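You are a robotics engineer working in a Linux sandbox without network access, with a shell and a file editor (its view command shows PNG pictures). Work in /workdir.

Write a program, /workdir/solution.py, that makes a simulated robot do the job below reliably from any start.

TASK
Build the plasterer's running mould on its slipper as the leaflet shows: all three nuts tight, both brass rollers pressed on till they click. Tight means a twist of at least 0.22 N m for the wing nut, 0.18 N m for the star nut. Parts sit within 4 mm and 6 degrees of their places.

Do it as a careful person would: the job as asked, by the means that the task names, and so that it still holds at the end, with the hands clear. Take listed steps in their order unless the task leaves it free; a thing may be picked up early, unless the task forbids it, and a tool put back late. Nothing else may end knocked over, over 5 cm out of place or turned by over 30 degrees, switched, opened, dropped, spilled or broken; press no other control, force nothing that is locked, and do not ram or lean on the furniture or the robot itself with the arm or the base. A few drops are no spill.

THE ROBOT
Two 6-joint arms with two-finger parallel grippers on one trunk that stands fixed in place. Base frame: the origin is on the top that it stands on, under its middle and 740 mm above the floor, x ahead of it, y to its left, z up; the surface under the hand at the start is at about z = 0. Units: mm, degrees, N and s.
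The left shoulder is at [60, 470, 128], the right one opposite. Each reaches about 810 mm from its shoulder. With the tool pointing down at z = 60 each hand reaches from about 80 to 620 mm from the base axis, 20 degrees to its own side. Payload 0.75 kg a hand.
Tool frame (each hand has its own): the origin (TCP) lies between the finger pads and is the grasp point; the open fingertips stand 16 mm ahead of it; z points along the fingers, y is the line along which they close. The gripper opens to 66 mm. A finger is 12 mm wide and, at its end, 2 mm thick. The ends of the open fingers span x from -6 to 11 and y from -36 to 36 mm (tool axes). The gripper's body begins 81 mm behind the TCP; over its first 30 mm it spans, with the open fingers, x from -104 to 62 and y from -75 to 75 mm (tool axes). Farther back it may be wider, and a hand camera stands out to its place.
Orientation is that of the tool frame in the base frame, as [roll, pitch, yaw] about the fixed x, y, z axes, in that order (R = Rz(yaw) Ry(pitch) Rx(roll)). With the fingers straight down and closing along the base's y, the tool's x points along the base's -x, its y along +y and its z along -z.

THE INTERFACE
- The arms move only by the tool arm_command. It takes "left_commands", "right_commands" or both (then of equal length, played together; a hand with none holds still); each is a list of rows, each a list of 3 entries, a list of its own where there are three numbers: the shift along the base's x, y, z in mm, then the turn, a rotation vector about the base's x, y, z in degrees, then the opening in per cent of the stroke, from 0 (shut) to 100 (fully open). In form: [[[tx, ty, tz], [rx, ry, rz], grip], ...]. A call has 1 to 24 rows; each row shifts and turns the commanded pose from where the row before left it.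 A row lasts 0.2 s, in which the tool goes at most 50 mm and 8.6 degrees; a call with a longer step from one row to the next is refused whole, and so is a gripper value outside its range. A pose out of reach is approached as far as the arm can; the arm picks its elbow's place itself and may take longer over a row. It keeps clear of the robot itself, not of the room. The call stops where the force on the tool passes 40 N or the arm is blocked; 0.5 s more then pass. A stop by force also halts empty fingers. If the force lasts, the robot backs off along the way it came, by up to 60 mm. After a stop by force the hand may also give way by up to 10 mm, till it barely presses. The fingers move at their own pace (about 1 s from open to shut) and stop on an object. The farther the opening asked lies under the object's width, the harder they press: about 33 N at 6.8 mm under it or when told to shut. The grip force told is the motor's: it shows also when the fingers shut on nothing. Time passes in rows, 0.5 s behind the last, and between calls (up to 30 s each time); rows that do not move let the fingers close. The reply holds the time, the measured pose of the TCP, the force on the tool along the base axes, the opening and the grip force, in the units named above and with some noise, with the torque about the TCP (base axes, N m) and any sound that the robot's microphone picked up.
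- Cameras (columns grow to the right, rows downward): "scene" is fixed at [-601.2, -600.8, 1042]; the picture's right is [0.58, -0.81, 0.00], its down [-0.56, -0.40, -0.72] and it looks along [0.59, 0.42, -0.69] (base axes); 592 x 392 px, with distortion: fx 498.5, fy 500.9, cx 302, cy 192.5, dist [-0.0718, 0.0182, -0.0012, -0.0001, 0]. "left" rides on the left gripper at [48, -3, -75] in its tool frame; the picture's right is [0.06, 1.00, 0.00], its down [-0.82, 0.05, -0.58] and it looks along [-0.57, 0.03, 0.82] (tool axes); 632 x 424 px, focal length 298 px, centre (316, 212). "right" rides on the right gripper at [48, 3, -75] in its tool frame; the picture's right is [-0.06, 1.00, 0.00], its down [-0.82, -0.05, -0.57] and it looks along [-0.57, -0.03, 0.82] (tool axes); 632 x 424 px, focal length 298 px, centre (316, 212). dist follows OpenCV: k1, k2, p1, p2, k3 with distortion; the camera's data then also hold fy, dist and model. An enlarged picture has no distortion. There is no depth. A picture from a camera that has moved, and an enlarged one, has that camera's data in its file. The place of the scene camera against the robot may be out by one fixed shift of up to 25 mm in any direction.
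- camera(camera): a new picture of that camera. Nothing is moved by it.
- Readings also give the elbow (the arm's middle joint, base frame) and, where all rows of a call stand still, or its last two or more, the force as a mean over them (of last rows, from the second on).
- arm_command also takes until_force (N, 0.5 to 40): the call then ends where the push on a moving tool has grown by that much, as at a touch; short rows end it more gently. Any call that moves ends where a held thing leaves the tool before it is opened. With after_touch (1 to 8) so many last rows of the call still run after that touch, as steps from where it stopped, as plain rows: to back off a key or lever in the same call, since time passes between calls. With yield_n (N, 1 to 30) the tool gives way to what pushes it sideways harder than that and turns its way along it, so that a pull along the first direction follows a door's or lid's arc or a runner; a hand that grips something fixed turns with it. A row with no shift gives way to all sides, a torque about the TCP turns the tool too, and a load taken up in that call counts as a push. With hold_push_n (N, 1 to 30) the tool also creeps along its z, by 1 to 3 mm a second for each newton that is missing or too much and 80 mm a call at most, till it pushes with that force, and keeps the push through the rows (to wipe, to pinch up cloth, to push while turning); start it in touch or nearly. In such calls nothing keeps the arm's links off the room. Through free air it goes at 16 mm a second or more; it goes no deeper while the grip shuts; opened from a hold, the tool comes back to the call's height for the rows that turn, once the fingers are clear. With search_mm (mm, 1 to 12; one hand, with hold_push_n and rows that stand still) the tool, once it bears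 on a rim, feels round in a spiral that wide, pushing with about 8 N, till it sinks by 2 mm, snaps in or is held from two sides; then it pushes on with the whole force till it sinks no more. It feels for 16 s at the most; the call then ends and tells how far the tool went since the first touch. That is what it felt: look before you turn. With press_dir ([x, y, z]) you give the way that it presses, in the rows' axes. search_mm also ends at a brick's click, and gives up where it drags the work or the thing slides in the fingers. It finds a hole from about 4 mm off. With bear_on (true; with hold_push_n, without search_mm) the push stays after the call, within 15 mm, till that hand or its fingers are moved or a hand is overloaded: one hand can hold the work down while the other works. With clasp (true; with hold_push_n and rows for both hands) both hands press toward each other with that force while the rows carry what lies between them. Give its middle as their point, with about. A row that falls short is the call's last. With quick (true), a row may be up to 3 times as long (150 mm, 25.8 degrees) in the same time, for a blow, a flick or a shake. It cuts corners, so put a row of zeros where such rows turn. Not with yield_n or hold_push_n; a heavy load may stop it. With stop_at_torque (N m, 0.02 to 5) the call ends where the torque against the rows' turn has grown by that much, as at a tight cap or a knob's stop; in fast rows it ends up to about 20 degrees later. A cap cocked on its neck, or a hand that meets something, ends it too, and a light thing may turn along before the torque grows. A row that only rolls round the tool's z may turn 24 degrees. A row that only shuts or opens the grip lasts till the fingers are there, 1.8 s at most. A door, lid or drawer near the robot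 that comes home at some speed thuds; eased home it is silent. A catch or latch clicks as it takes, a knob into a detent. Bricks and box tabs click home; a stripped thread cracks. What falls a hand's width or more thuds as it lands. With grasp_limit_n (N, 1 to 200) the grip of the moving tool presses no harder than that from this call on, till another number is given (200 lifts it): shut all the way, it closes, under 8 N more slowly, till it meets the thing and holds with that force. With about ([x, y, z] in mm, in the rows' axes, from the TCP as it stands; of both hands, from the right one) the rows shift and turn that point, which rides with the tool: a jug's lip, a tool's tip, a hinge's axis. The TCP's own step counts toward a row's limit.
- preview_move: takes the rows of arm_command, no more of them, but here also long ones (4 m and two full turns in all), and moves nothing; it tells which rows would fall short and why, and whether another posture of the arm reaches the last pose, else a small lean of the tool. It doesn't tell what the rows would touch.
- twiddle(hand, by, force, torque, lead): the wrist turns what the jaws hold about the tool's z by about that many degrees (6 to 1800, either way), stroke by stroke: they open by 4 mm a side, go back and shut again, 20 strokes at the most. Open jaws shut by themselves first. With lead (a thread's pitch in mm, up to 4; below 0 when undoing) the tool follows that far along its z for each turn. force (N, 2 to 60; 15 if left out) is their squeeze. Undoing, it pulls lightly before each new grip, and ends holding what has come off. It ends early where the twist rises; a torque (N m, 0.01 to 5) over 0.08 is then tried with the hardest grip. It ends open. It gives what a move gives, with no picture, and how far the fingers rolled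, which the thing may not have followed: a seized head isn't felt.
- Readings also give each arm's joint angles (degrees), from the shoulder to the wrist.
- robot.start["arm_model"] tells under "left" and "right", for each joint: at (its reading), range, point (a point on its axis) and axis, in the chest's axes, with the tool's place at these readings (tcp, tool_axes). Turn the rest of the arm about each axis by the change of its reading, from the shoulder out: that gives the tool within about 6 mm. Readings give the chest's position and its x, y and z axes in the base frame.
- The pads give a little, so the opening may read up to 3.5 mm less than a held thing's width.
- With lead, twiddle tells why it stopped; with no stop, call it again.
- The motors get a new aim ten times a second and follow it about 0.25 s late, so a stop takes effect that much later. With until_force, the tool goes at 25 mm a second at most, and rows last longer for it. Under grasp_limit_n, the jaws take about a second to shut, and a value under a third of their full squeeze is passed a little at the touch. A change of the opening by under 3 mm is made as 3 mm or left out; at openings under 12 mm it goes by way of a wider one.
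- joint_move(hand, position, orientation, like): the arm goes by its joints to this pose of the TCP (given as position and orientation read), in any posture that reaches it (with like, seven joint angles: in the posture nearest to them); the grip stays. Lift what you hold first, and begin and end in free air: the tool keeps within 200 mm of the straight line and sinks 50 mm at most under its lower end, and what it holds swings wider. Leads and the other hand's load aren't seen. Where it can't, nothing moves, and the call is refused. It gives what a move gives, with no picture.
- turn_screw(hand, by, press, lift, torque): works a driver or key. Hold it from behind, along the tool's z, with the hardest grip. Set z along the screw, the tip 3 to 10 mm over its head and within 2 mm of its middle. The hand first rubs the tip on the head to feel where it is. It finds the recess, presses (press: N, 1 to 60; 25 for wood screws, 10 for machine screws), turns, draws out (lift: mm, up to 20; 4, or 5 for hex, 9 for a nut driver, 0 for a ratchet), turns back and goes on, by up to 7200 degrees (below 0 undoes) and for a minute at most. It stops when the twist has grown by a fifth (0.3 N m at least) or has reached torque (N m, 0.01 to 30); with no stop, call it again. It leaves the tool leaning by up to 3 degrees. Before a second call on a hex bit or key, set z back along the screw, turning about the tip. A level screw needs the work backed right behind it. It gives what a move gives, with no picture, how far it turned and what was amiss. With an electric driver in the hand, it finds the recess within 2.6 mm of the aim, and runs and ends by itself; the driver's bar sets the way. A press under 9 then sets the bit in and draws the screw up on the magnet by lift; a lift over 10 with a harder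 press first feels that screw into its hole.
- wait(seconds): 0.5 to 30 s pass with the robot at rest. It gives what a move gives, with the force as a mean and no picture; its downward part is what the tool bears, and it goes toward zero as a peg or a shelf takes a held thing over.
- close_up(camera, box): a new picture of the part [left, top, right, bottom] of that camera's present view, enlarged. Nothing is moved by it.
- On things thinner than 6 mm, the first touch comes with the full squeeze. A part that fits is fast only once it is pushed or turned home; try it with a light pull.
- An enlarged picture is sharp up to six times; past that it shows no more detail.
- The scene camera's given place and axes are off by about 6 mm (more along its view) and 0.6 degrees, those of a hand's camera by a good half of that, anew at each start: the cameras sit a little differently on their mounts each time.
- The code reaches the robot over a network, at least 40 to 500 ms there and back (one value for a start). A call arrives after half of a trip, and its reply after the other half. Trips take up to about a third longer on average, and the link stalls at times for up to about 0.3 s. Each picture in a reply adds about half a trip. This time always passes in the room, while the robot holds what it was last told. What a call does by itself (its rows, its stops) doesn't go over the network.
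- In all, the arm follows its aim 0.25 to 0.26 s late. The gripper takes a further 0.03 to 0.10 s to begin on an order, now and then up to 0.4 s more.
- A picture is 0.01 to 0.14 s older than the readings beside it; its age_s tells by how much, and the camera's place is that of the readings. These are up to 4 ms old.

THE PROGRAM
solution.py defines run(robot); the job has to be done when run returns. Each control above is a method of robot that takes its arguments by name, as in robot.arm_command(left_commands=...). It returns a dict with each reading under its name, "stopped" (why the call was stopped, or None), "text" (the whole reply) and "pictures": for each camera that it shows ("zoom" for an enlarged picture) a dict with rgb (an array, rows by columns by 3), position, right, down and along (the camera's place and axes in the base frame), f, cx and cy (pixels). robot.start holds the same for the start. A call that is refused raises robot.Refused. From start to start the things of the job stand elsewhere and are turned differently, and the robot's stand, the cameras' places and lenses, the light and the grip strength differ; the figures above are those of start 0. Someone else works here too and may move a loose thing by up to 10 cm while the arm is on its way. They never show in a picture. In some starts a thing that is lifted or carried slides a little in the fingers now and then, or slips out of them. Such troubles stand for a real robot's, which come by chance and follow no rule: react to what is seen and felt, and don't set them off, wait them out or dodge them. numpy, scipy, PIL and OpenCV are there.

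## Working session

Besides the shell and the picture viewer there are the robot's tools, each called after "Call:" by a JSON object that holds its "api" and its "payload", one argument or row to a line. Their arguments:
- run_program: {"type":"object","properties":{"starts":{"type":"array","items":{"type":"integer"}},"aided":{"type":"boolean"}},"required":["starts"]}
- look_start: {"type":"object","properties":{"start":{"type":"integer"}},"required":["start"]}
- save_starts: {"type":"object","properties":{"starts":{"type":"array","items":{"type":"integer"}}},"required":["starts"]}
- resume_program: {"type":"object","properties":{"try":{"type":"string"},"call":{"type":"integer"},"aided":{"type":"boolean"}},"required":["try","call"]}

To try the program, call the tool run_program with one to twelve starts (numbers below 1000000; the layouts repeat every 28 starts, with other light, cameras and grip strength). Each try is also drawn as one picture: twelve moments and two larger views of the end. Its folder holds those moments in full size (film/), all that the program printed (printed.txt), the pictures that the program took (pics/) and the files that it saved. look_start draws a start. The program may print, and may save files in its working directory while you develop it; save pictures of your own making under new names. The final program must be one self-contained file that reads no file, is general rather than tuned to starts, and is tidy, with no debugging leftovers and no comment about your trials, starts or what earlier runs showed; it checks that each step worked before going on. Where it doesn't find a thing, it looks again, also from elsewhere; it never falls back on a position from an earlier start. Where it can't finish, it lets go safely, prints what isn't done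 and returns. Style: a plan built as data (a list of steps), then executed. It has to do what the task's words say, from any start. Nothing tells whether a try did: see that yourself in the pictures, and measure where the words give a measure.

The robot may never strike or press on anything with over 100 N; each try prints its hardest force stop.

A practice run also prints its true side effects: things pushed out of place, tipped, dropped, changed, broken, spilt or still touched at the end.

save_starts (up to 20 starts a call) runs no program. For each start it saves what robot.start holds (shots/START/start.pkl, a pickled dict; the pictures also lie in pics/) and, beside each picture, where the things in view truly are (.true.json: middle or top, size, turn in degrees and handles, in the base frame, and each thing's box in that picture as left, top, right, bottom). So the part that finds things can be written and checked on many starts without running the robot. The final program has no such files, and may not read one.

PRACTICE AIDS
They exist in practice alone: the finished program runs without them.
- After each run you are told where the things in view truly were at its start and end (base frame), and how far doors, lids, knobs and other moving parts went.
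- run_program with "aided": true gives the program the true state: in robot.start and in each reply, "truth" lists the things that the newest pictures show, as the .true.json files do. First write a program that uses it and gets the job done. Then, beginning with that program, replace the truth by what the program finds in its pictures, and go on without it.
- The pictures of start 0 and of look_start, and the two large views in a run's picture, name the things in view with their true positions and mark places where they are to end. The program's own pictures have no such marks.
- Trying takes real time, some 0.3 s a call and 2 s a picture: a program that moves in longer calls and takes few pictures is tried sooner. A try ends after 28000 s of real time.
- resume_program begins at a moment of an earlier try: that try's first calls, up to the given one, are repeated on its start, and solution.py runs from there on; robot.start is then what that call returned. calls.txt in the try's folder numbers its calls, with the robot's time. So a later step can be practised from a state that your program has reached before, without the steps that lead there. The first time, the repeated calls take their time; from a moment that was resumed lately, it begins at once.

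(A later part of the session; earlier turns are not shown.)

```bash
cd /workdir && cat src/e_arm.py src/f_cell.py
```

```text
# ---------------------------------------------------------------- an arm

class Trouble(Exception):
    """A step didn't go as planned; the things named with it have to be found anew."""

    def __init__(self, text, *lost):
        super().__init__(text)
        self.lost = lost


OPEN = 66.1
PADS, FINGERTIPS = np.array([3.15, 0.0, 10.5]), np.array([3.15, 0.0, 15.5])
JOINT_ERROR = (1.0, 1.0, 1.0, 2.5, 2.5, 2.5)
BASE_ERROR = (4.0, 3.0, 1.5)
DRIFT = np.array([0.8, 0.8, 0.8, 0.2, 0.2, 0.2])
STIFFNESS = np.array([43.0, 265.0, 227.0, 10.4, 37.0, 10.4])
MOUNT_ERROR = (3.5, 3.5, 3.5, 0.35, 0.35, 0.35)
HAND_SKIN, LINK_SKIN = skin(HAND, 12), skin(LINK, 24)
FINGER_SKIN = np.vstack([skin(finger_shape(8)[0::4], 4.5), skin(finger_shape(8), 10)])


def finger_skin(opening):
    return FINGER_SKIN + np.outer(np.sign(FINGER_SKIN[:, 1]), Y) * (opening - 8) / 2


def give(q):
    """How far each joint's aim lies off its reading by gravity, and how much more either way by friction."""
    forearm = np.sin(np.radians(q[1] + q[2]))
    sag = -np.array([0, 0.97 * np.sin(np.radians(q[1] + 31)) + 0.33 * forearm, 0.39 * forearm, 0, 0, 0])
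    return sag, np.array([0.16, 0.11 + 0.64 * abs(sag[1]), 0.48, 0.13, 0.19, 0.14])


def reading(reply, side):
    axes = Rotation.from_euler("xyz", reply[side + "_orientation"], degrees=True).as_matrix()
    return pose(reply[side + "_position"], axes)


class Arm:
    """An arm: where it truly is for its readings, and how to get it somewhere in spite of its friction."""

    def __init__(self, cell, side):
        self.cell, self.side, self.belief = cell, side, cell.belief
        self.sign = 1 if side == "left" else -1
        self.shoulder = np.array([60.0, 470.0 * self.sign, 128.0])
        self.errors = np.zeros(15)
        self.slots = self.belief.enrol(self, np.r_[JOINT_ERROR, BASE_ERROR, DRIFT])
        start = cell.robot.start
        self.read = reading(start, side)
        self.q = inverse(self.shoulder, self.read)
        self.aim = inverse(self.shoulder, pose(self.read[:3, 3] + 5 * Z, downward(0)))
        self.doubt = np.full(6, 0.05)
        self.opening = self.grip = OPEN
        self.load, self.clamp, self.short = None, 0.0, False
        self.fingers = Body(self.belief, "fingers", finger_shape(OPEN))
        self.fingers.put(self, self.pose, np.zeros(6))
        self.view = Picture(start["pictures"][side])
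        self.mount = inv(self.read) @ self.view.told
        self.camera = Body(self.belief, "camera", [])
        self.camera.put(self, self.pose @ self.mount, MOUNT_ERROR)

    def chain(self, q):
        T, points, axes = forward(self.shoulder + self.errors[6:9], q + self.errors[:6])
        return T @ nudge(self.errors[9:]), points, axes

    @property
    def pose(self):
        return self.chain(self.q)[0]

    def joints(self, T):
        """The readings at which the tool truly has this pose."""
        return inverse(self.shoulder + self.errors[6:9], T @ inv(nudge(self.errors[9:]))) - self.errors[:6]

    def rows(self):
        T, points, axes = self.chain(self.q)
        rows = np.zeros((6, len(self.belief.cov)))
        rows[:, self.slots] = np.c_[np.radians(np.c_[np.cross(points, axes), axes].T), np.eye(6)[:, :3], twists(T)]
        return rows

    def correct(self, step):
        self.errors += step

    def links(self, q):
        """The poses of the tool, the forearm and the upper arm."""
        T, points, axes = self.chain(q)
        poses = [T]
        for a, b in ((points[2], points[3]), (points[1], points[2])):
            poses.append(pose(a, np.c_[unit(b - a), axes[1], np.cross(unit(b - a), axes[1])]))
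        return poses

    def spare(self, q, opening):
        """How far the hand stays outside the zone that the robot keeps clear round its own shoulder."""
        T = forward(self.shoulder, q)[0]
        if norm(T[:2, 3] - self.shoulder[:2]) > 330:
            return 100.0
        points = at(T, np.vstack([finger_skin(opening), HAND_SKIN]))
        out = np.linalg.norm(points[:, :2] - self.shoulder[:2], axis=1)
        return float(np.hypot(out, 1.33 * (points[:, 2] - 47).clip(0)).min() - 109)

    def pivot(self):
        """An upright frame between the pads, with its y the way they close."""
        return flat(*at(self.pose, PADS), heading_of(self.pose))

    def shapes(self):
        tool, forearm, upper = self.links(self.q)
        return [(self.fingers.solids, tool), (HAND, tool), (LINK, forearm), (LINK, upper)]

    def note(self, read, opening=None):
        """Take a new reading. What was learnt of the error near the last pose fades with the way gone."""
        step = step_of(inv(self.read) @ read)
        keep = np.exp(-norm(step[:3]) / 500 - norm(step[3:]) / 150)
        drift = slice(self.slots.stop - 6, self.slots.stop)
        self.errors[9:] *= keep
        self.belief.cov[drift] *= keep
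        self.belief.cov[:, drift] *= keep
        self.belief.cov[drift, drift] += np.diag(DRIFT ** 2 * (1 - keep ** 2))
        self.read, self.q = read, inverse(self.shoulder, read)
        if opening is not None and opening != self.opening:
            self.opening, self.fingers.solids = opening, finger_shape(opening)

    def snap(self, box=None):
        robot = self.cell.robot
        reply = robot.camera(camera=self.side) if box is None else robot.close_up(camera=self.side, box=box)
        picture = Picture(reply["pictures"][self.side if box is None else "zoom"])
        self.note(picture.told @ inv(self.mount))
        return picture

    def send(self, rows, **options):
        """Play (shift, turn) rows at the present grip; gives the last reply."""
        share = float(np.clip(100 * self.grip / OPEN, 0, 100))
        rows = [[[float(v) for v in shift], [float(v) for v in spin], share] for shift, spin in rows]
        for done in range(0, len(rows), 24):
            reply = self.cell.call("arm_command", **{self.side + "_commands": rows[done:done + 24]}, **options)
            if reply["stopped"]:
                break
        self.short = "out of reach" in reply["text"]
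        for arm in self.cell.arms if reply["stopped"] else [self] * self.short:
            arm.aim, arm.doubt = arm.q + give(arm.q)[0] * (not reply["stopped"]), np.full(6, 0.5)
        if self.load is not None and (self.opening < 0.6 * self.clamp - 1 or "left the tool" in str(reply["stopped"])):
            thing, self.load = self.load, None
            raise Trouble("the %s slipped out of the fingers" % thing.name, thing)
        return reply

    def pause(self, rows=1, **options):
        return self.send([(np.zeros(3), np.zeros(3))] * rows, **options)

    def set_grip(self, width, **options):
        self.grip = width
        return self.pause(**options)

    def strain(self, force, point):
        """The degrees by which each joint's aim has to lead for a force at a point of the tool's frame."""
        T, points, axes = self.chain(self.q)
        return np.degrees(np.cross(axes, at(T, point) - points) @ force / 1000 / STIFFNESS)

    def follow(self, path, pace=30.0, free=True, push=np.zeros(6), **options):
        """Go through joint readings, leading each joint by its sag, its friction and a push.
        A free move shows where the robot's aim really lies."""
        last, aims, way = self.q, [self.aim], np.zeros(6)
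        for q in path:
            going = np.abs(q - last) > 0.05
            way = np.where(going, np.sign(q - last), way)
            last = np.where(going, q, last)
            sag, play = give(q)
            aims.append(q + sag + way * (play - 0.04) + push)
        poses = [forward(self.shoulder, aims[0])[0]]
        for a, b in zip(aims, aims[1:]):
            count = int(np.abs(b - a).max() > 0.005)
            new = []
            while count:
                new = [forward(self.shoulder, a + (b - a) * k / count)[0] for k in range(1, count + 1)]
                steps = np.array([step_of(inv(A) @ B) for A, B in zip(poses[-1:] + new, new)])
                excess = max(np.linalg.norm(steps[:, :3], axis=1).max() / pace, np.linalg.norm(steps[:, 3:], axis=1).max() / 8.3)
                if excess <= 1:
                    break
                count = int(count * excess) + 1
            poses += new
        self.aim = aims[-1]
        before = poses[max(len(poses) - 2, 0)]
        easing = (0.55, 0.87) if norm(before[:3, 3] - poses[-1][:3, 3]) > 14 else ()
        poses = (poses[:-1] or poses) + [blend(before, poses[-1], share) for share in easing] + poses[-1:]
        reply = self.send([(B[:3, 3] - A[:3, 3], turn_of(B[:3, :3] @ A[:3, :3].T)) for A, B in zip(poses, poses[1:])], **options)
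        self.doubt += 0.001 + 0.0003 * np.abs(aims[-1] - aims[0]).max()
        if free and not reply["stopped"] and not self.short:
            miss = self.q - path[-1]
            gain = self.doubt / (self.doubt + 0.035) * ((way != 0) | (np.abs(miss) > 0.15))
            self.aim = self.aim + gain * np.clip(miss, -2, 2)
            self.doubt = self.doubt * (1 - gain) + 0.1 * miss ** 2 * (np.abs(miss) > 0.5)
        return reply

    def bear(self, force, point=FINGERTIPS):
        """Push with a force from where the hand stands; with none, it stands easy."""
        lead = self.strain(np.array(force, float), point)
        lead += np.clip(4 * lead, -1, 1) * give(self.q)[1]
        return self.follow([self.q], free=False, push=lead)

    def roll(self, by, rate=23.0, **options):
        """Turn the hand round its own axis by the last joint alone."""
        count, axis = int(abs(by) / rate) + 1, forward(self.shoulder, self.aim)[0][:3, 2]
        self.aim = self.aim + np.eye(6)[5] * by
        return self.send([(np.zeros(3), axis * by / count)] * count, **options)

    def straight(self, T, spacing=8.0):
        """Joint readings along the straight way to a pose."""
        start = self.pose
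        step = step_of(inv(start) @ T)
        count = int(max(norm(step[:3]) / spacing, norm(step[3:]) / 6)) + 1
        return [np.clip(self.joints(blend(start, T, k / count)), JOINT_LOW, JOINT_HIGH) for k in range(1, count + 1)]

    def line(self, T, pace=12.0, **options):
        return self.follow(self.straight(T, 0.8 * pace), pace + 8, **options)

    def settle(self, T, within=0.8, point=(0, 0, 8), tries=8):
        """Ease a point of the tool's frame to where the pose has it; tells whether it got there."""
        for left in range(tries, -1, -1):
            miss = at(T, point) - at(self.pose, point)
            if norm(miss * (1, 1, 0.6)) < within and norm(turn_of(T[:3, :3] @ self.pose[:3, :3].T)) < 0.5 + within:
                return True
            if left:
                self.line(T)
        return False


# ---------------------------------------------------------------- the work cell

SHAPES = {"slipper": slipper_shape(), "stock": stock_shape(), "template": template_shape(), "brace": brace_shape(),
          "washer": washer_shape(), "wing nut": wing_shape(), "star nut": star_shape(), "roller": roller_shape(),
          "tray": tray_shape(), "socket": socket_shape(), "hanger": hanger_shape(), "leaflet": leaflet_shape()}
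SKINS = {kind: skin(solids, 30 if kind == "leaflet" else 7) for kind, solids in SHAPES.items()}
PAIRED = ("brace", "washer", "wing nut", "roller")
SIZE_ERROR = 0.4
EXTENTS = {kind: np.median(np.ptp(points, axis=0)) for kind, points in SKINS.items()}
BOUNDS_AHEAD, BOUNDS_ASIDE, ELBOW_ASIDE = 616.0, 646.0, 621.0
TRUNK = (trunk_shape(), np.eye(4))


class Cell:
    """The robot among the things: looking at them, and moving between them without touching any."""

    def __init__(self, robot):
        self.robot, self.belief, self.rng = robot, Belief(), np.random.default_rng(0)
        self.left, self.right = self.arms = Arm(self, "left"), Arm(self, "right")
        self.things = [Body(self.belief, kind, solids) for kind, solids in SHAPES.items()
                       for _ in range(2 if kind in PAIRED else 1)]
        for arm in self.arms:
            self.fit(arm.view, arm, arm.fingers)

    def all(self, kind):
        return [thing for thing in self.things if thing.name == kind]

    def one(self, kind):
        return self.all(kind)[0]

    def other(self, arm):
        return self.right if arm is self.left else self.left

    def call(self, control, **arguments):
        reply = getattr(self.robot, control)(**arguments)
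        for arm in self.arms:
            arm.note(reading(reply, arm.side), reply[arm.side + "_opening"])
        return reply

    def around(self, arm, *skip):
        """The shapes of all that is in an arm's way."""
        return ([thing.shape for thing in self.things if thing.known and thing not in skip]
                + self.other(arm).shapes() + [TRUNK])

    def landmarks(self, thing):
        """The larger things near a thing, which show where a camera is."""
        return [body for body in self.things if body.name in ("slipper", "tray", "stock", "brace")
                and body is not thing and body.known and not isinstance(body.parent, Arm)
                and norm(body.pose[:3, 3] - thing.pose[:3, 3]) < 200]

    # ---- looking

    def backdrop(self, arm, thing):
        """All else that an arm's camera sees besides a thing."""
        return self.around(arm, thing) + ([] if thing is arm.fingers else [arm.fingers.shape])

    def measure(self, picture, arm, thing, slack=0.0, hint=0.0, more=()):
        """Match a thing, and more solids with it, in a picture.
        A slack is covariance that widens the search, a hint is information that narrows it."""
        sight = at(inv(thing.pose), arm.camera.pose[:3, 3]) * SIZE_ERROR / EXTENTS.get(thing.name, 400)
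        spread = self.belief.spread(thing, arm.camera) + slack
        spread[:3, :3] += np.outer(sight, sight)
        narrowed = np.linalg.inv(np.linalg.inv(spread) + hint)
        body = thing.solids + list(more), thing.pose
        return match(picture, arm.camera.pose, body, self.backdrop(arm, thing), narrowed, self.rng), spread

    def fit(self, picture, arm, thing, slack=None):
        """Learn a thing's pose from a picture. True if it is seen, False if it is missed, None if it is out of sight.
        With a slack it is also looked for that much farther off. A load shows the same each time, so it is learnt only twice."""
        found, spread = self.measure(picture, arm, thing)
        if found is None or found.count < 15:
            return None
        surprise = found.step @ np.linalg.solve(spread, found.step)
        good = found.quality >= 0.6 and surprise < min(6 + found.count / 8, 20)
        if slack is not None and (not good or found.quality < 0.8):
            frame = arm.pivot() if thing is arm.load else pose(thing.pose[:3, 3])
            wider, wide = self.measure(picture, arm, thing, thing.doubt(slack, frame))
            if (wider is not None and wider.count >= 15 and wider.quality >= 0.6
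                    and wider.quality * wider.count > (1.15 if good else 0.9) * found.quality * found.count):
                thing.loosen(slack, frame)
                found, spread, good = wider, wide, True
        if good and (thing is not arm.load or thing.looks < 2):
            self.belief.learn(thing, arm.camera, spread, found)
            thing.looks += 1
        return good

    def frame(self, arm, points):
        """The box of a hand camera's view round some points; None where enlarging would gain little."""
        p = at(inv(arm.camera.pose), points)
        size = arm.view.size.astype(float)
        pixels = arm.view.project(arm.camera.pose, points)[0]
        share = max((np.ptp(pixels, axis=0) / size).max() * 1.25, arm.view.f / np.median(p[:, 2]) / 5.5, 1 / 6)
        if share > 0.8 or p[:, 2].min() < 20:
            return None
        middle = np.clip((pixels.min(0) + pixels.max(0)) / 2, size * share / 2, size * (1 - share / 2))
        return [int(v) for v in np.r_[middle - size * share / 2, middle + size * share / 2]]

    def look(self, arm, things, points=None, slacks={}):
        """Take a picture, enlarged round the points if given, and fit the things in it: the sure and plain ones first."""
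        picture = arm.snap(None if points is None else self.frame(arm, points))

        def rank(thing):
            return thing in slacks, -len(Outline(picture, arm.camera.pose, thing.shape, self.backdrop(arm, thing), 12).points)

        things = sorted((thing for thing in things if thing.known), key=rank)
        return {thing: self.fit(picture, arm, thing, slacks.get(thing)) for thing in things}

    # ---- keeping clear

    def room(self, arm, path, obstacles, opening=None, load=None, within=25.0, floor=0.0):
        """The least gaps that an arm keeps along joint readings: of fingers and load, of the rest, and to its shoulder."""
        opening = arm.opening if opening is None else opening
        tips = np.vstack([finger_skin(opening)] + ([] if load is None else [load]))
        poses = [arm.links(q) for q in path]
        groups = (np.vstack([at(p[0], tips) for p in poses]),
                  np.vstack([at(p[0], HAND_SKIN) for p in poses] + [at(p[1], LINK_SKIN) for p in poses]))
        fingers, rest = (min(gaps(points, obstacles, within).min(), points[:, 2].min() - floor) for points in groups)
        swing, lift = np.radians(np.array(path)[:, :2].T)
        elbow = arm.shoulder[1] + UPPER_ARM[2] * np.sin(lift) * np.sin(swing)
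        walls = min(BOUNDS_AHEAD - groups[1][:, 0].max(), BOUNDS_ASIDE - np.abs(groups[1][:, 1]).max(), ELBOW_ASIDE - np.abs(elbow).max())
        return np.array([fingers, min(rest, walls), 9 + min(arm.spare(q, opening) for q in path)])

    def sweep(self, arm, a, b):
        count = int(np.abs((b - a) * (9, 9, 6, 5, 5, 2)).sum() / 14) + 2
        return np.linspace(a, b, count)

    def raised(self, arm, q):
        """Ways of getting higher from a posture: straight up, or by the shoulder alone."""
        T, ways = arm.chain(q)[0], [(0.0, q)]
        for rise in (25, 50, 80, 115, 155, 200, 260):
            up = arm.joints(moved(T, Z * rise))
            if joint_room(up) > -0.1 and np.abs(up - q).max() < 75:
                ways.append((rise, up))
            swung = q - np.eye(6)[1] * np.degrees(rise / max(norm(T[:2, 3] - arm.shoulder[:2]), 200))
            if joint_room(swung) > -0.1:
                ways.append((1.3 * rise + 10, swung))
        return ways

    def route(self, arm, goal):
        """Joint readings that lead to the goal clear of everything, as low as can be; None if there are none."""
        obstacles = self.around(arm, arm.load)
        load = None if arm.load is None else at(arm.load.local, SKINS[arm.load.name])
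        start = np.clip(arm.q, JOINT_LOW, JOINT_HIGH)
        wanted = np.array([14.0, 16.0, 20.0])
        ends = [np.minimum(self.room(arm, [q], obstacles, load=load) - 1.5, wanted) for q in (start, goal)]
        known = {}

        def clear(a, b, least):
            key = (a.tobytes(), b.tobytes(), least.tobytes())
            if key not in known:
                steps = self.sweep(arm, a, b)
                known[key] = all((self.room(arm, steps[k::4], obstacles, load=load, within=16) >= least).all()
                                 for k in (2, 0, 1, 3) if len(steps) > k)
            return known[key]

        pairs = sorted(((ra + rb, a, b) for ra, a in self.raised(arm, start) for rb, b in self.raised(arm, goal)),
                       key=lambda pair: pair[0])
        for margin in (wanted, 0.4 * wanted):
            for rise, a, b in pairs:
                least = np.minimum(margin, np.minimum(ends[0] if a is start else margin, ends[1] if b is goal else margin))
                if norm((b - a) * (9, 9, 6, 5, 5, 2)) > 90:
                    least = np.maximum(least, 0.6 * margin)
                if clear(start, a, np.minimum(ends[0], margin)) and clear(b, goal, np.minimum(ends[1], margin)) and clear(a, b, least):
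                    return [a, b, goal]
        for _ in range(150):
            _, a, b = pairs[self.rng.integers(len(pairs))]
            via = np.clip((a + b) / 2 + self.rng.normal(size=6) * (15, 15, 20, 25, 25, 25) - (0, 12, 0, 0, 0, 0), JOINT_LOW, JOINT_HIGH)
            least = np.minimum(0.5 * wanted, np.minimum(*ends))
            if all(clear(p, q, least) for p, q in ((start, a), (b, goal), (a, via), (via, b))):
                return [a, via, b, goal]
        return None

    def travel(self, arm, T):
        goal = np.clip(arm.joints(T), JOINT_LOW, JOINT_HIGH)
        path = self.route(arm, goal)
        if path is None and not self.parked(self.other(arm)):
            self.park(self.other(arm))
            path = self.route(arm, goal)
        if path is None:
            raise Trouble("the %s arm has no clear way" % arm.side)
        reply = arm.follow(path)
        if reply["stopped"] or norm(arm.pose[:3, 3] - T[:3, 3]) > 25:
            near = [thing for thing in self.things if thing.name in PAIRED + ("star nut",) and thing.known
                    and thing.parent is None and norm((thing.pose - arm.pose)[:3, 3]) < 150]
            raise Trouble("the %s arm was held up on its way" % arm.side, *near)

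    def home(self, arm):
        return pose((330, 400 * arm.sign, 300), downward(-30 * arm.sign))

    def parked(self, arm):
        return norm(arm.pose[:3, 3] - self.home(arm)[:3, 3]) < 40

    def park(self, arm):
        if not self.parked(arm):
            path = self.route(arm, arm.joints(self.home(arm)))
            if path is None:
                raise Trouble("the %s arm can't get out of the way" % arm.side)
            arm.follow(path)

    def reaches(self, arm, T, margin=1.5):
        """Whether the robot itself finds a pose clear of its own body, with a margin to spare."""
        q = arm.joints(T)
        if arm.spare(q, arm.opening) > 16.5 + margin:
            return True
        sag, play = give(q)
        aim = q + sag + play * np.sign(q - arm.joints(moved(T, Z * 5)))
        poses = [forward(arm.shoulder, a)[0] for a in np.linspace(arm.aim, aim, 5)]
        poses[-1] = moved(poses[-1], unit((arm.shoulder - poses[-1][:3, 3]) * (1, 1, 0)) * margin)
        rows = [[[float(v) for v in B[:3, 3] - A[:3, 3]], [float(v) for v in turn_of(B[:3, :3] @ A[:3, :3].T)], 100.0]
                for A, B in zip(poses, poses[1:])]
        return "4" not in self.robot.preview_move(**{arm.side + "_commands": rows})["text"].split("(")[0]

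    def viewpoints(self, arm, points, distance, slopes=(25, 40, 55, 70, 85), liking=lambda ray: 0.0):
        """Tool poses from which a hand's camera sees some points, the best first."""
        points = np.atleast_2d(points)
        middle, obstacles, rated = points.mean(0), self.around(arm, arm.load), []
        for heading in range(0, 360, 15):
            for slope in slopes:
                ray = turn(Z * heading) @ turn(Y * slope) @ X
                for far in (distance, 1.3 * distance):
                    for axes, cost in ((downward(heading, slope - 55), 0.0), (downward(heading + 180, 125 - slope), 0.3)):
                        T = pose(middle - far * ray - axes @ arm.camera.local[:3, 3], axes)
                        q = arm.joints(T)
                        if joint_room(q) > 1 and q[2] > 30 and T[2, 3] > 35:
                            cost += far / distance + np.abs(q - arm.q).max() / 300 + abs(q[3]) / 150 - liking(ray)
                            rated.append((cost, len(rated), T, q))
        best = []
        for cost, _, T, q in sorted(rated)[:90]:
            eye = at(T, arm.camera.local[:3, 3])
            depth = cast(obstacles + [(arm.fingers.solids, T)], eye, unit(points - eye))[0]
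            hidden = (depth < np.linalg.norm(points - eye, axis=1) - 14).mean()
            if hidden < 0.7 and self.room(arm, [q], obstacles).min() >= 20:
                best.append((cost + 4 * hidden, len(best), T))
            if len(best) >= 12:
                break
        return [T for _, _, T in sorted(best)]

    def go_and_see(self, arm, points, distance, **wishes):
        for T in self.viewpoints(arm, points, distance, **wishes)[:4]:
            if self.route(arm, arm.joints(T)) is not None and self.reaches(arm, T):
                self.travel(arm, T)
                arm.pause(2)
                return True
        return False
```

```bash
cd /workdir && cat src/f_scout.py
```

```text
# ---------------------------------------------------------------- finding things

# Mean and scatter of the tints by which stuffs are told apart at first sight, and the stuffs that look alike.
HUES = {BENCH: ((0.16, -0.28, 5.1), (0.05, 0.08, 0.3)), WOOD: ((0.42, -0.36, 4.6), (0.09, 0.1, 0.45)),
        STEEL: ((0.04, -0.07, 5.0), (0.08, 0.09, 0.45)), GREEN: ((-0.14, -0.18, 4.6), (0.06, 0.07, 0.6)),
        BRASS: ((0.27, -0.85, 4.8), (0.2, 0.3, 0.6)), BLACK: ((0.06, -0.05, 3.7), (0.07, 0.08, 0.6))}
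ALIKE = np.array([BENCH, WOOD, WOOD, STEEL, STEEL, GREEN, BRASS, BLACK, BLACK, BLACK, STEEL, STEEL])
LOOKS = {"slipper": (WOOD,), "tray": (GREEN,), "leaflet": (STEEL,), "stock": (WOOD, GREEN), "template": (STEEL, GREEN),
         "brace": (WOOD,), "star nut": (BLACK, STEEL), "roller": (BRASS,), "washer": (STEEL,), "wing nut": (STEEL,)}
HOLDERS = {"stock": ("socket", 22.0), "template": ("hanger", 14.0)}
SYMMETRY = {"washer": 10, "roller": 10, "wing nut": 180, "star nut": 60}
PEGS = np.array([(-28.0, 40.0, 18.0), (-28.0, -40.0, 18.0)])
WORKSPACE = np.array([(-70.0, -520.0), (550.0, 520.0)])
MIRRORING, ROUND = ("washer", "wing nut"), ("washer", "roller")
GLOSS = {"washer": 1.0, "wing nut": 1.0, "roller": 0.55}
# The turns from upright with which things come to rest after a fall.
LIES = {kind: np.array([turn(spin) for spin in [0 * Z] + {
    "stock": [90 * X, -90 * X], "template": [90 * X, -81 * X], "brace": [94 * Y, -94 * Y, -90 * X], "wing nut": [90 * Y, 114 * Y, 42 * X],
    "star nut": [90 * X, 67 * X, 180 * X], "roller": [90 * X, 180 * X]}.get(kind, [])]) for kind in LOOKS}
FACING = ("slipper", "tray", "leaflet")
# Poses of the left hand, above all things, to look round from: x, y, z, heading and lean. The right one's mirror them.
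FIRST_VIEWS = [(260, 280, 310, 180, -5), (270, 200, 310, -110, 0), (250, 300, 310, -35, -10)]
VIEW_RANGE = (160, 90, 310, -180, -30), (380, 340, 330, 180, 10)
SPOTS = np.array([(x, y, 10.0) for x in range(-50, 441, 20) for y in range(-420, 421, 20)])
ANYWHERE = (150, 150, 0.1, 0.05, 0.05, 40)


def in_workspace(points):
    return ((points[..., :2] > WORKSPACE[0]) & (points[..., :2] < WORKSPACE[1])).all(-1)


def allowed(kind, places, headings):
    """Whether a thing may stand so: within the robot's workspace, and the large ones facing it."""
    return in_workspace(places) & (np.abs(wrap(headings)) < (60 if kind in FACING else 181))


def over(body, points):
    """Whether points are over the board that a tray or slipper is."""
    return (np.abs(at(inv(body.pose), points))[..., :2] < body.solids[0].high[:2]).all(-1)


def likeness(tint, stuffs):
    """For each pixel, the chance that it shows one of these stuffs."""
    odds = {stuff: (1 + (((tint - mean) / scatter) ** 2).sum(-1) / 8) ** -5.5 / np.prod(scatter)
            for stuff, (mean, scatter) in HUES.items()}
    return sum(odds[stuff] for stuff in stuffs) / sum(odds.values())


def strangeness(tint, expected):
    """For each pixel, how unlike it is to the others that should show the same stuff; 0 to 1."""
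    usual = np.zeros_like(tint)
    for stuff in np.unique(expected):
        usual[expected == stuff] = np.median(tint[expected == stuff], 0)
    return 1 - np.exp(-(((tint - usual) / (0.12, 0.12, 0.55)) ** 2).sum(-1))


def spread_out(points, count):
    """So many of some points, each as far as can be from those before."""
    chosen, far = [], np.linalg.norm(points - points.mean(0), axis=1)
    for _ in range(count):
        chosen.append(points[far.argmax()])
        far = np.minimum(far if len(chosen) > 1 else np.inf, np.linalg.norm(points - chosen[-1], axis=1))
    return np.array(chosen)


CELL, CORNERS = 3.0, {kind: spread_out(np.vstack([SKINS[kind]] + [solid.corners for solid in SHAPES[kind]]), 80) for kind in LOOKS}


def pins_down(T, found):
    """Whether a match leaves a thing in a pose no way to slide on its support."""
    ways = block_diag(T[:2, :3], T[2, :3])
    planar = ways @ found.weight @ ways.T + np.diag((1e-4, 1e-4, 1e-2))
    return np.linalg.eigvalsh(np.linalg.inv(planar)[:2, :2]).max() < 0.7 ** 2


class Scout:
    """Finding the things whose places aren't known."""

    def __init__(self, cell):
        self.cell, self.credit = cell, dict.fromkeys(cell.things, 0)
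        self.chances = {thing: np.ones(len(SPOTS)) for thing in cell.things}
        self.relief = None

    def missing(self, kinds=LOOKS):
        return [thing for kind in kinds for thing in self.cell.all(kind) if not thing.placed]

    def sought(self):
        """The missing things that can be looked for: small ones only once all that they may lie on is known."""
        return [thing for thing in self.missing() if thing.name not in SYMMETRY or len(self.supports(thing.name)) == 2]

    def odds(self, thing):
        """How likely a missing thing is to be at each spot."""
        tray, odds = self.cell.one("tray"), self.chances[thing]
        if thing.name in MIRRORING and tray.known:
            odds = odds * (1 + 100 * over(tray, SPOTS))
        return odds / odds.sum()

    def supports(self, kind):
        return [body for body in map(self.cell.one, ("tray", "slipper")) if body.known and kind in SYMMETRY]

    def map_relief(self):
        """Note how high the known things stand over each cell of the workspace."""
        cells = np.stack(np.meshgrid(*(np.arange(*ends, CELL) + CELL / 2 for ends in WORKSPACE.T), [0.0], indexing="ij"), -1)
        eye = np.r_[WORKSPACE.mean(0), 1e5]
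        bodies = [thing.shape for thing in self.cell.things if thing.known and not isinstance(thing.parent, Arm)]
        heights = (1 - cast(bodies, eye, cells.reshape(-1, 3) - eye)[0].clip(0, 1)) * eye[2]
        self.relief = cv2.erode(heights.reshape(cells.shape[:2]), np.ones((3, 3)))

    def stances(self, thing, places):
        """The poses in which a thing rests at some (x, y, heading, lie). A washer may sit on a peg or lean against it."""
        kind, T = thing.name, np.tile(np.eye(4), (len(places), 1, 1))
        T[:, :3, :3] = Rotation.from_rotvec(places[:, 2:3] * Z, degrees=True).as_matrix() @ LIES[kind][places[:, 3].astype(int)]
        T[:, :2, 3], T[:, 2, 3] = places[:, :2], HOLDERS.get(kind, (None, 0.0))[1]
        if thing.upset:
            points = CORNERS[kind] @ T[:, :3, :3].transpose(0, 2, 1) + T[:, None, :3, 3]
            cells = ((points[..., :2] - WORKSPACE[0]) // CELL).astype(int).clip(0, np.subtract(self.relief.shape, 1))
            T[:, 2, 3] += (self.relief[cells[..., 0], cells[..., 1]] - points[..., 2]).max(1)
        for body in self.supports(kind):
            T[over(body, T[:, :3, 3]) & (not thing.upset or kind == "washer"), 2, 3] = body.solids[0].high[2]
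            for peg in at(body.pose, PEGS) if (kind, body.name) == ("washer", "tray") else ():
                away = (T[:, :3, 3] - peg) * (1, 1, 0)
                far = np.linalg.norm(away, axis=1)
                leans = far < 17.6
                tilt = np.interp(far[leans], (11.5, 13.5, 15.1, 17.6), (38, 33, 30, 26.4))
                T[leans, :3, :3] = Rotation.from_rotvec(np.cross(Z, unit(away[leans])) * tilt[:, None], degrees=True).as_matrix()
                T[leans, :3, 3] += unit(away[leans]) * (11.5 - far[leans, None]).clip(0) + np.outer(11.25 * np.sin(np.radians(tilt)), Z)
                T[far < 6] = pose(peg)
        return T

    def propose(self, picture, arm, thing, stride=3):
        """Places where a thing would best account for colours that nothing known accounts for: (score, place, pose)."""
        cell, camera, rng, kind = self.cell, arm.camera.pose, self.cell.rng, thing.name
        grid = np.stack(np.meshgrid(*(np.arange(1, n, stride) for n in picture.size)), -1)
        rays = picture.rays(camera, grid.reshape(-1, 2))
        depth, _, stuff, _ = cast(cell.around(arm) + [arm.fingers.shape], camera[:3, 3], rays)
        robot = cv2.dilate(np.uint8(stuff == ROBOT).reshape(grid.shape[:2]), np.ones((5, 5))).ravel() > 0
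        looks = LOOKS[kind][:1] if thing.upset and kind in HOLDERS else LOOKS[kind]
        tint, explained = tints(picture.smooth[1::stride, 1::stride]).reshape(-1, 3), np.isin(ALIKE[stuff], looks) | robot
        own = 0 if kind in MIRRORING else np.clip(1.6 * likeness(tint, looks) - 0.1, 0, 1)
        own = np.minimum(own + GLOSS.get(kind, 0) * strangeness(tint, stuff), 1)
        ground = picture.on_level(camera, grid.reshape(-1, 2), 0)
        explained |= (stuff == BENCH) & ~in_workspace(ground)
        value, own = (2 * own - 1) * ~explained, own * np.where(explained, 0.3, 1.0)
        holder, foot = (None, 0.0) if thing.upset else HOLDERS.get(kind, (None, 0.0))
        points = SKINS[kind] if holder is None else np.vstack([SKINS[kind], SKINS[holder]])
        points, size = spread_out(points, 60), np.ptp(points, axis=0).max()
        points += unit(points.mean(0) - points) * min(size / 25, 5)
        circle = np.array([turn(Z * a)[:2, 0] for a in range(0, 360, 20)])

        def rate(places):
            T = self.stances(thing, places)
            pixels, far = picture.project(camera, points @ T[:, :3, :3].transpose(0, 2, 1) + T[:, None, :3, 3])
            middle = pixels.mean(1, keepdims=True)
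            halo = middle + 1.3 * np.abs(pixels - middle).max((1, 2), keepdims=True) * circle
            within, round_it = ((p.clip(0, picture.size - 3) / stride).astype(int) @ (1, grid.shape[1]) for p in (pixels, halo))
            shown = picture.holds(pixels) * (far < depth[within] + 8) * (far > 20)
            score = (value[within] * shown).mean(1) - own[round_it].mean(1) * (1.0 if size < 60 else 0.3)
            return score * allowed(kind, places, places[:, 2]) * (shown.mean(1) > (0.25 if kind == "leaflet" else 0.4))

        seeds, best = np.flatnonzero((value > 0.3) & (rays[:, 2] < -0.15)), []
        solid = [body.shape for body in cell.things if body.known] + [TRUNK]
        for lie, axes in enumerate(LIES[kind][:None if thing.upset else 1] if len(seeds) else ()):
            chosen, headings = rng.choice(seeds, 40000), rng.uniform(-180, 180, 40000)
            offsets = Rotation.from_rotvec(np.outer(headings, Z), degrees=True).apply(rng.choice(points @ axes.T, len(chosen)))
            heights = offsets[:, 2] + foot + (8 * (kind in SYMMETRY) + 30 * thing.upset) * rng.random(len(chosen))
            spots = camera[:3, 3] + rays[chosen] * ((heights - camera[2, 3]) / rays[chosen, 2])[:, None] - offsets
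            places = np.c_[spots[:, :2], headings, 0 * headings + lie][allowed(kind, spots, headings)][:5000]
            if not len(places):
                continue
            period = SYMMETRY[kind] if kind in SYMMETRY and abs(axes[2, 2]) > 0.99 else 360
            places = places[np.argsort(-rate(places))]
            bins = np.floor(places / (size / 3, size / 3, 360 if period < 360 else 45, 1))
            places = places[np.sort(np.unique(bins, axis=0, return_index=True)[1])[:60]]
            for reach in (1.0, 0.7, 0.5, 0.3, 0.2, 0.1):
                trials = places[:, None] + rng.normal(size=(len(places), 16, 4)) * (size / 8, size / 8, 20, 0) * reach
                trials[:, 0] = places
                scores = rate(trials.reshape(-1, 4)).reshape(-1, 16)
                places = trials[np.arange(len(places)), scores.argmax(1)]
            for score, place, T in sorted(zip(scores.max(1), places, self.stances(thing, places)), key=lambda entry: -entry[0]):
                like = any(other[3] == lie and norm(T[:3, 3] - U[:3, 3]) < size / 4 and abs(wrap(place[2] - other[2], period)) < 35
                           for _, other, U in best)
                if score > 0.05 and not like and (gaps(at(T, points), solid, 1) < -2).mean() < 0.15:
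                    best.append((score, place, T))
        return sorted(best, key=lambda entry: -entry[0])

    def suppose(self, thing, T, play):
        """Note a thing as resting somewhere near this pose, in its holder if it has one; it may be propped up by some play."""
        if thing.name in HOLDERS and not thing.upset:
            holder = self.cell.one(HOLDERS[thing.name][0])
            holder.put(None, T, ANYWHERE)
            thing.put(holder, T, (0.7, 0.7, 0.5, 0.5, 0.5, 0.7))
            return
        spreads = np.array(ANYWHERE)
        if play or tilt_of(T) > 5:
            spreads[2:5] = max(play, 1), max(2 * play, 3), max(2 * play, 3)
        if thing.name in ROUND and abs(T[2, 2]) > 0.7:
            spreads[5] = 0.5
        thing.put(None, T, spreads, pose(at(T, SKINS[thing.name].mean(0)) if play else T[:3, 3]))

    def try_at(self, picture, arm, thing, place, play):
        """Match a thing near a place without noting anything; gives the pose tried last, the match and its spread."""
        size, T = np.ptp(SKINS[thing.name], axis=0).max(), self.stances(thing, place[None])[0]
        for narrow in (1.0, 0.4):
            self.suppose(thing, T, play)
            ray, up = unit(at(inv(T), arm.camera.pose[:3, 3])), T[2, :3]
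            hint = block_diag((np.eye(3) - np.outer(ray, ray)) / (2 + size / 25) ** 2, np.outer(up, up) / (15 if size < 60 else 7) ** 2)
            found, spread = self.cell.measure(picture, arm, thing, hint=hint / narrow ** 2, more=thing.parent.solids if thing.parent else ())
            for body in [thing.parent, thing][thing.parent is None:]:
                body.lose()
            if narrow < 1 or found is None or found.quality < 0.4 or found.count < 30:
                return T, found, spread
            seen = picture.project(arm.camera.pose, at(T, found.step[:3]))[0]
            heading = heading_of(T @ nudge(found.step) @ pose(axes=LIES[thing.name][int(place[3])].T))
            again = np.r_[picture.on_level(arm.camera.pose, seen, T[2, 3])[:2], heading, place[3]]
            T = T @ nudge(found.step) if play else self.stances(thing, again[None])[0]

    def spot(self, picture, arm, thing):
        """Look for a thing in a picture and note it if it is clearly there. Gives the (score, pose) that looked likely."""
        def apart(T):
            return all(norm((T - twin.pose)[:3, 3]) > 16 for twin in self.cell.all(thing.name) if twin.known)

        if thing.upset:
            self.map_relief()
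        likely = [entry for entry in self.propose(picture, arm, thing) if apart(entry[2])]
        likely = [entry for entry in likely[:20 if thing.upset else 6] if entry[0] > 0.5 * likely[0][0]]
        tried = []
        for score, place, _ in likely:
            for play in (0, 5)[:1 + thing.upset]:
                T, found, spread = self.try_at(picture, arm, thing, place, play)
                log('   spot', thing.name, 'score %.2f' % score, 'lie', int(place[3]), play, step_of(T), found and 'q %.2f n %d' % (found.quality, found.count), found and found.step)
                telling = found is not None and found.count >= (35 if thing.name in SYMMETRY else 80) and pins_down(T, found)
                if telling and apart(T @ nudge(found.step)) and allowed(thing.name, T[:2, 3], heading_of(T)):
                    tried.append((found.quality - 2 / found.count - play / 100, len(tried), T, play, found, spread))
        if tried:
            quality, _, T, play, found, spread = max(tried)
            rivals = [other + 0.12 for other, _, U, *_ in tried if thing.name not in PAIRED + tuple(SYMMETRY)
                      and norm(turn_of(U[:3, :3].T @ T[:3, :3])) > 35]
            self.tried = tried
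            if quality > max([0.6 if thing.name == "tray" else 0.7] + rivals):
                self.suppose(thing, T, play)
                self.cell.belief.learn(thing, arm.camera, spread, found)
                self.credit[thing] = 0
                log('   FOUND', thing.name, step_of(thing.pose))
        return [(score, T) for score, _, T in likely]

    def shown(self, arm, T, picture):
        """For each spot, the chance that a thing there is made out in such a picture from this tool pose."""
        camera = T @ arm.camera.local
        pixels, depth = picture.project(camera, SPOTS)
        away = SPOTS - camera[:3, 3]
        far = np.linalg.norm(away, axis=1)
        bodies = [thing.shape for thing in self.cell.things if thing.known] + [TRUNK, (arm.fingers.solids, T)]
        clear = cast(bodies, camera[:3, 3], unit(away))[0] > far - 30
        return picture.holds(pixels, 25) * (depth > 20) * clear * np.minimum(0.6 * picture.f / far, 0.8)

    def search(self, picture, arm):
        """Fit the known things in a picture, drop those that it belies, and look for the missing ones.
        Gives the places, the likeliest first, where a small one may be."""
        for thing in [thing for kind in LOOKS for thing in self.cell.all(kind) if thing.known]:
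            self.credit[thing] += {True: 2, None: 0, False: -1}[self.cell.fit(picture, arm, thing)]
            if self.credit[thing] < -1 and thing.parent is not self.cell.one("slipper") and thing is not arm.load:
                self.lose(thing)
        hints, missed = [], set()
        for thing in self.missing():
            if thing.name not in missed and thing in self.sought():
                likely = self.spot(picture, arm, thing)
                if not thing.known:
                    missed.add(thing.name)
                    nearness = [np.linalg.norm(SPOTS - T[:3, 3], axis=1) < 30 for _, T in likely]
                    hints += [(score * self.odds(thing)[near].sum(), T[:3, 3]) for (score, T), near in zip(likely, nearness)
                              if thing.name in SYMMETRY and score > (0.15 if thing.name == "roller" else 0.3)]
        shown = self.shown(arm, arm.pose, picture)
        for thing in self.missing(missed):
            self.chances[thing] *= 1 - shown
        return [place for _, place in sorted(hints, key=lambda hint: -hint[0])]

    def lose(self, thing):
        """Note that a thing isn't where it was, though likely not far off."""
        log('LOST', thing.name, step_of(thing.pose))
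        self.chances[thing] = 1 + 200 * np.exp(-(np.linalg.norm((SPOTS - thing.pose[:3, 3])[:, :2], axis=1) / 90) ** 2)
        thing.lose()

    def scan(self, arm, T):
        """Search a hand's whole view from a pose, and enlarged parts of it where small things may be."""
        cell, tray, enlarged = self.cell, self.cell.one("tray"), []
        cell.park(cell.other(arm))
        if arm.load is None and arm.grip < OPEN:
            arm.set_grip(OPEN)
        cell.travel(arm, T)
        arm.pause(2)
        picture = arm.snap()
        hints = self.search(picture, arm)
        if tray.known and self.missing(MIRRORING):
            hints.insert(0, tray.pose[:3, 3])
        for place in hints:
            wanted = any(thing.name in SYMMETRY for thing in self.sought()) and len(enlarged) < 3
            shown = picture.holds(picture.project(arm.camera.pose, place)[0], 10)
            if wanted and shown and all(norm(place - other) > 55 for other in enlarged):
                enlarged.append(place)
                self.search(arm.snap(cell.frame(arm, place + np.vstack([np.eye(3), -np.eye(3)]) * (70, 70, 20))), arm)

    @staticmethod
    def view(arm, x, y, z, heading, lean):
        return pose((x, y * arm.sign, z), downward(heading * arm.sign, lean))

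    def find(self, kinds=LOOKS, views=14):
        """Look round, each time from where the most is to be hoped for, till no thing of these kinds is missing."""
        cell = self.cell
        for _ in range(views):
            if not self.missing(kinds):
                break
            odds = sum(self.odds(thing) for thing in self.sought())
            poses = [(arm, self.view(arm, *view)) for arm in cell.arms for view in cell.rng.uniform(*VIEW_RANGE, (30, 5))]
            poses = [(arm, T) for arm, T in poses if joint_room(arm.joints(T)) > 3]
            self.scan(*max(poses, key=lambda view: odds @ self.shown(*view, view[0].view) * (0.8 if cell.parked(view[0]) else 1)))

    def survey(self):
        """Find all things, from several sides even if fewer would do, since that also shows the arms' errors."""
        cell = self.cell
        for arm in cell.arms:
            arm.line(moved(arm.pose, Z * max(310 - arm.pose[2, 3], 0)), 25)
        for arm in (cell.right, cell.left):
            for view in FIRST_VIEWS:
                self.scan(arm, self.view(arm, *view))
        self.find()
```

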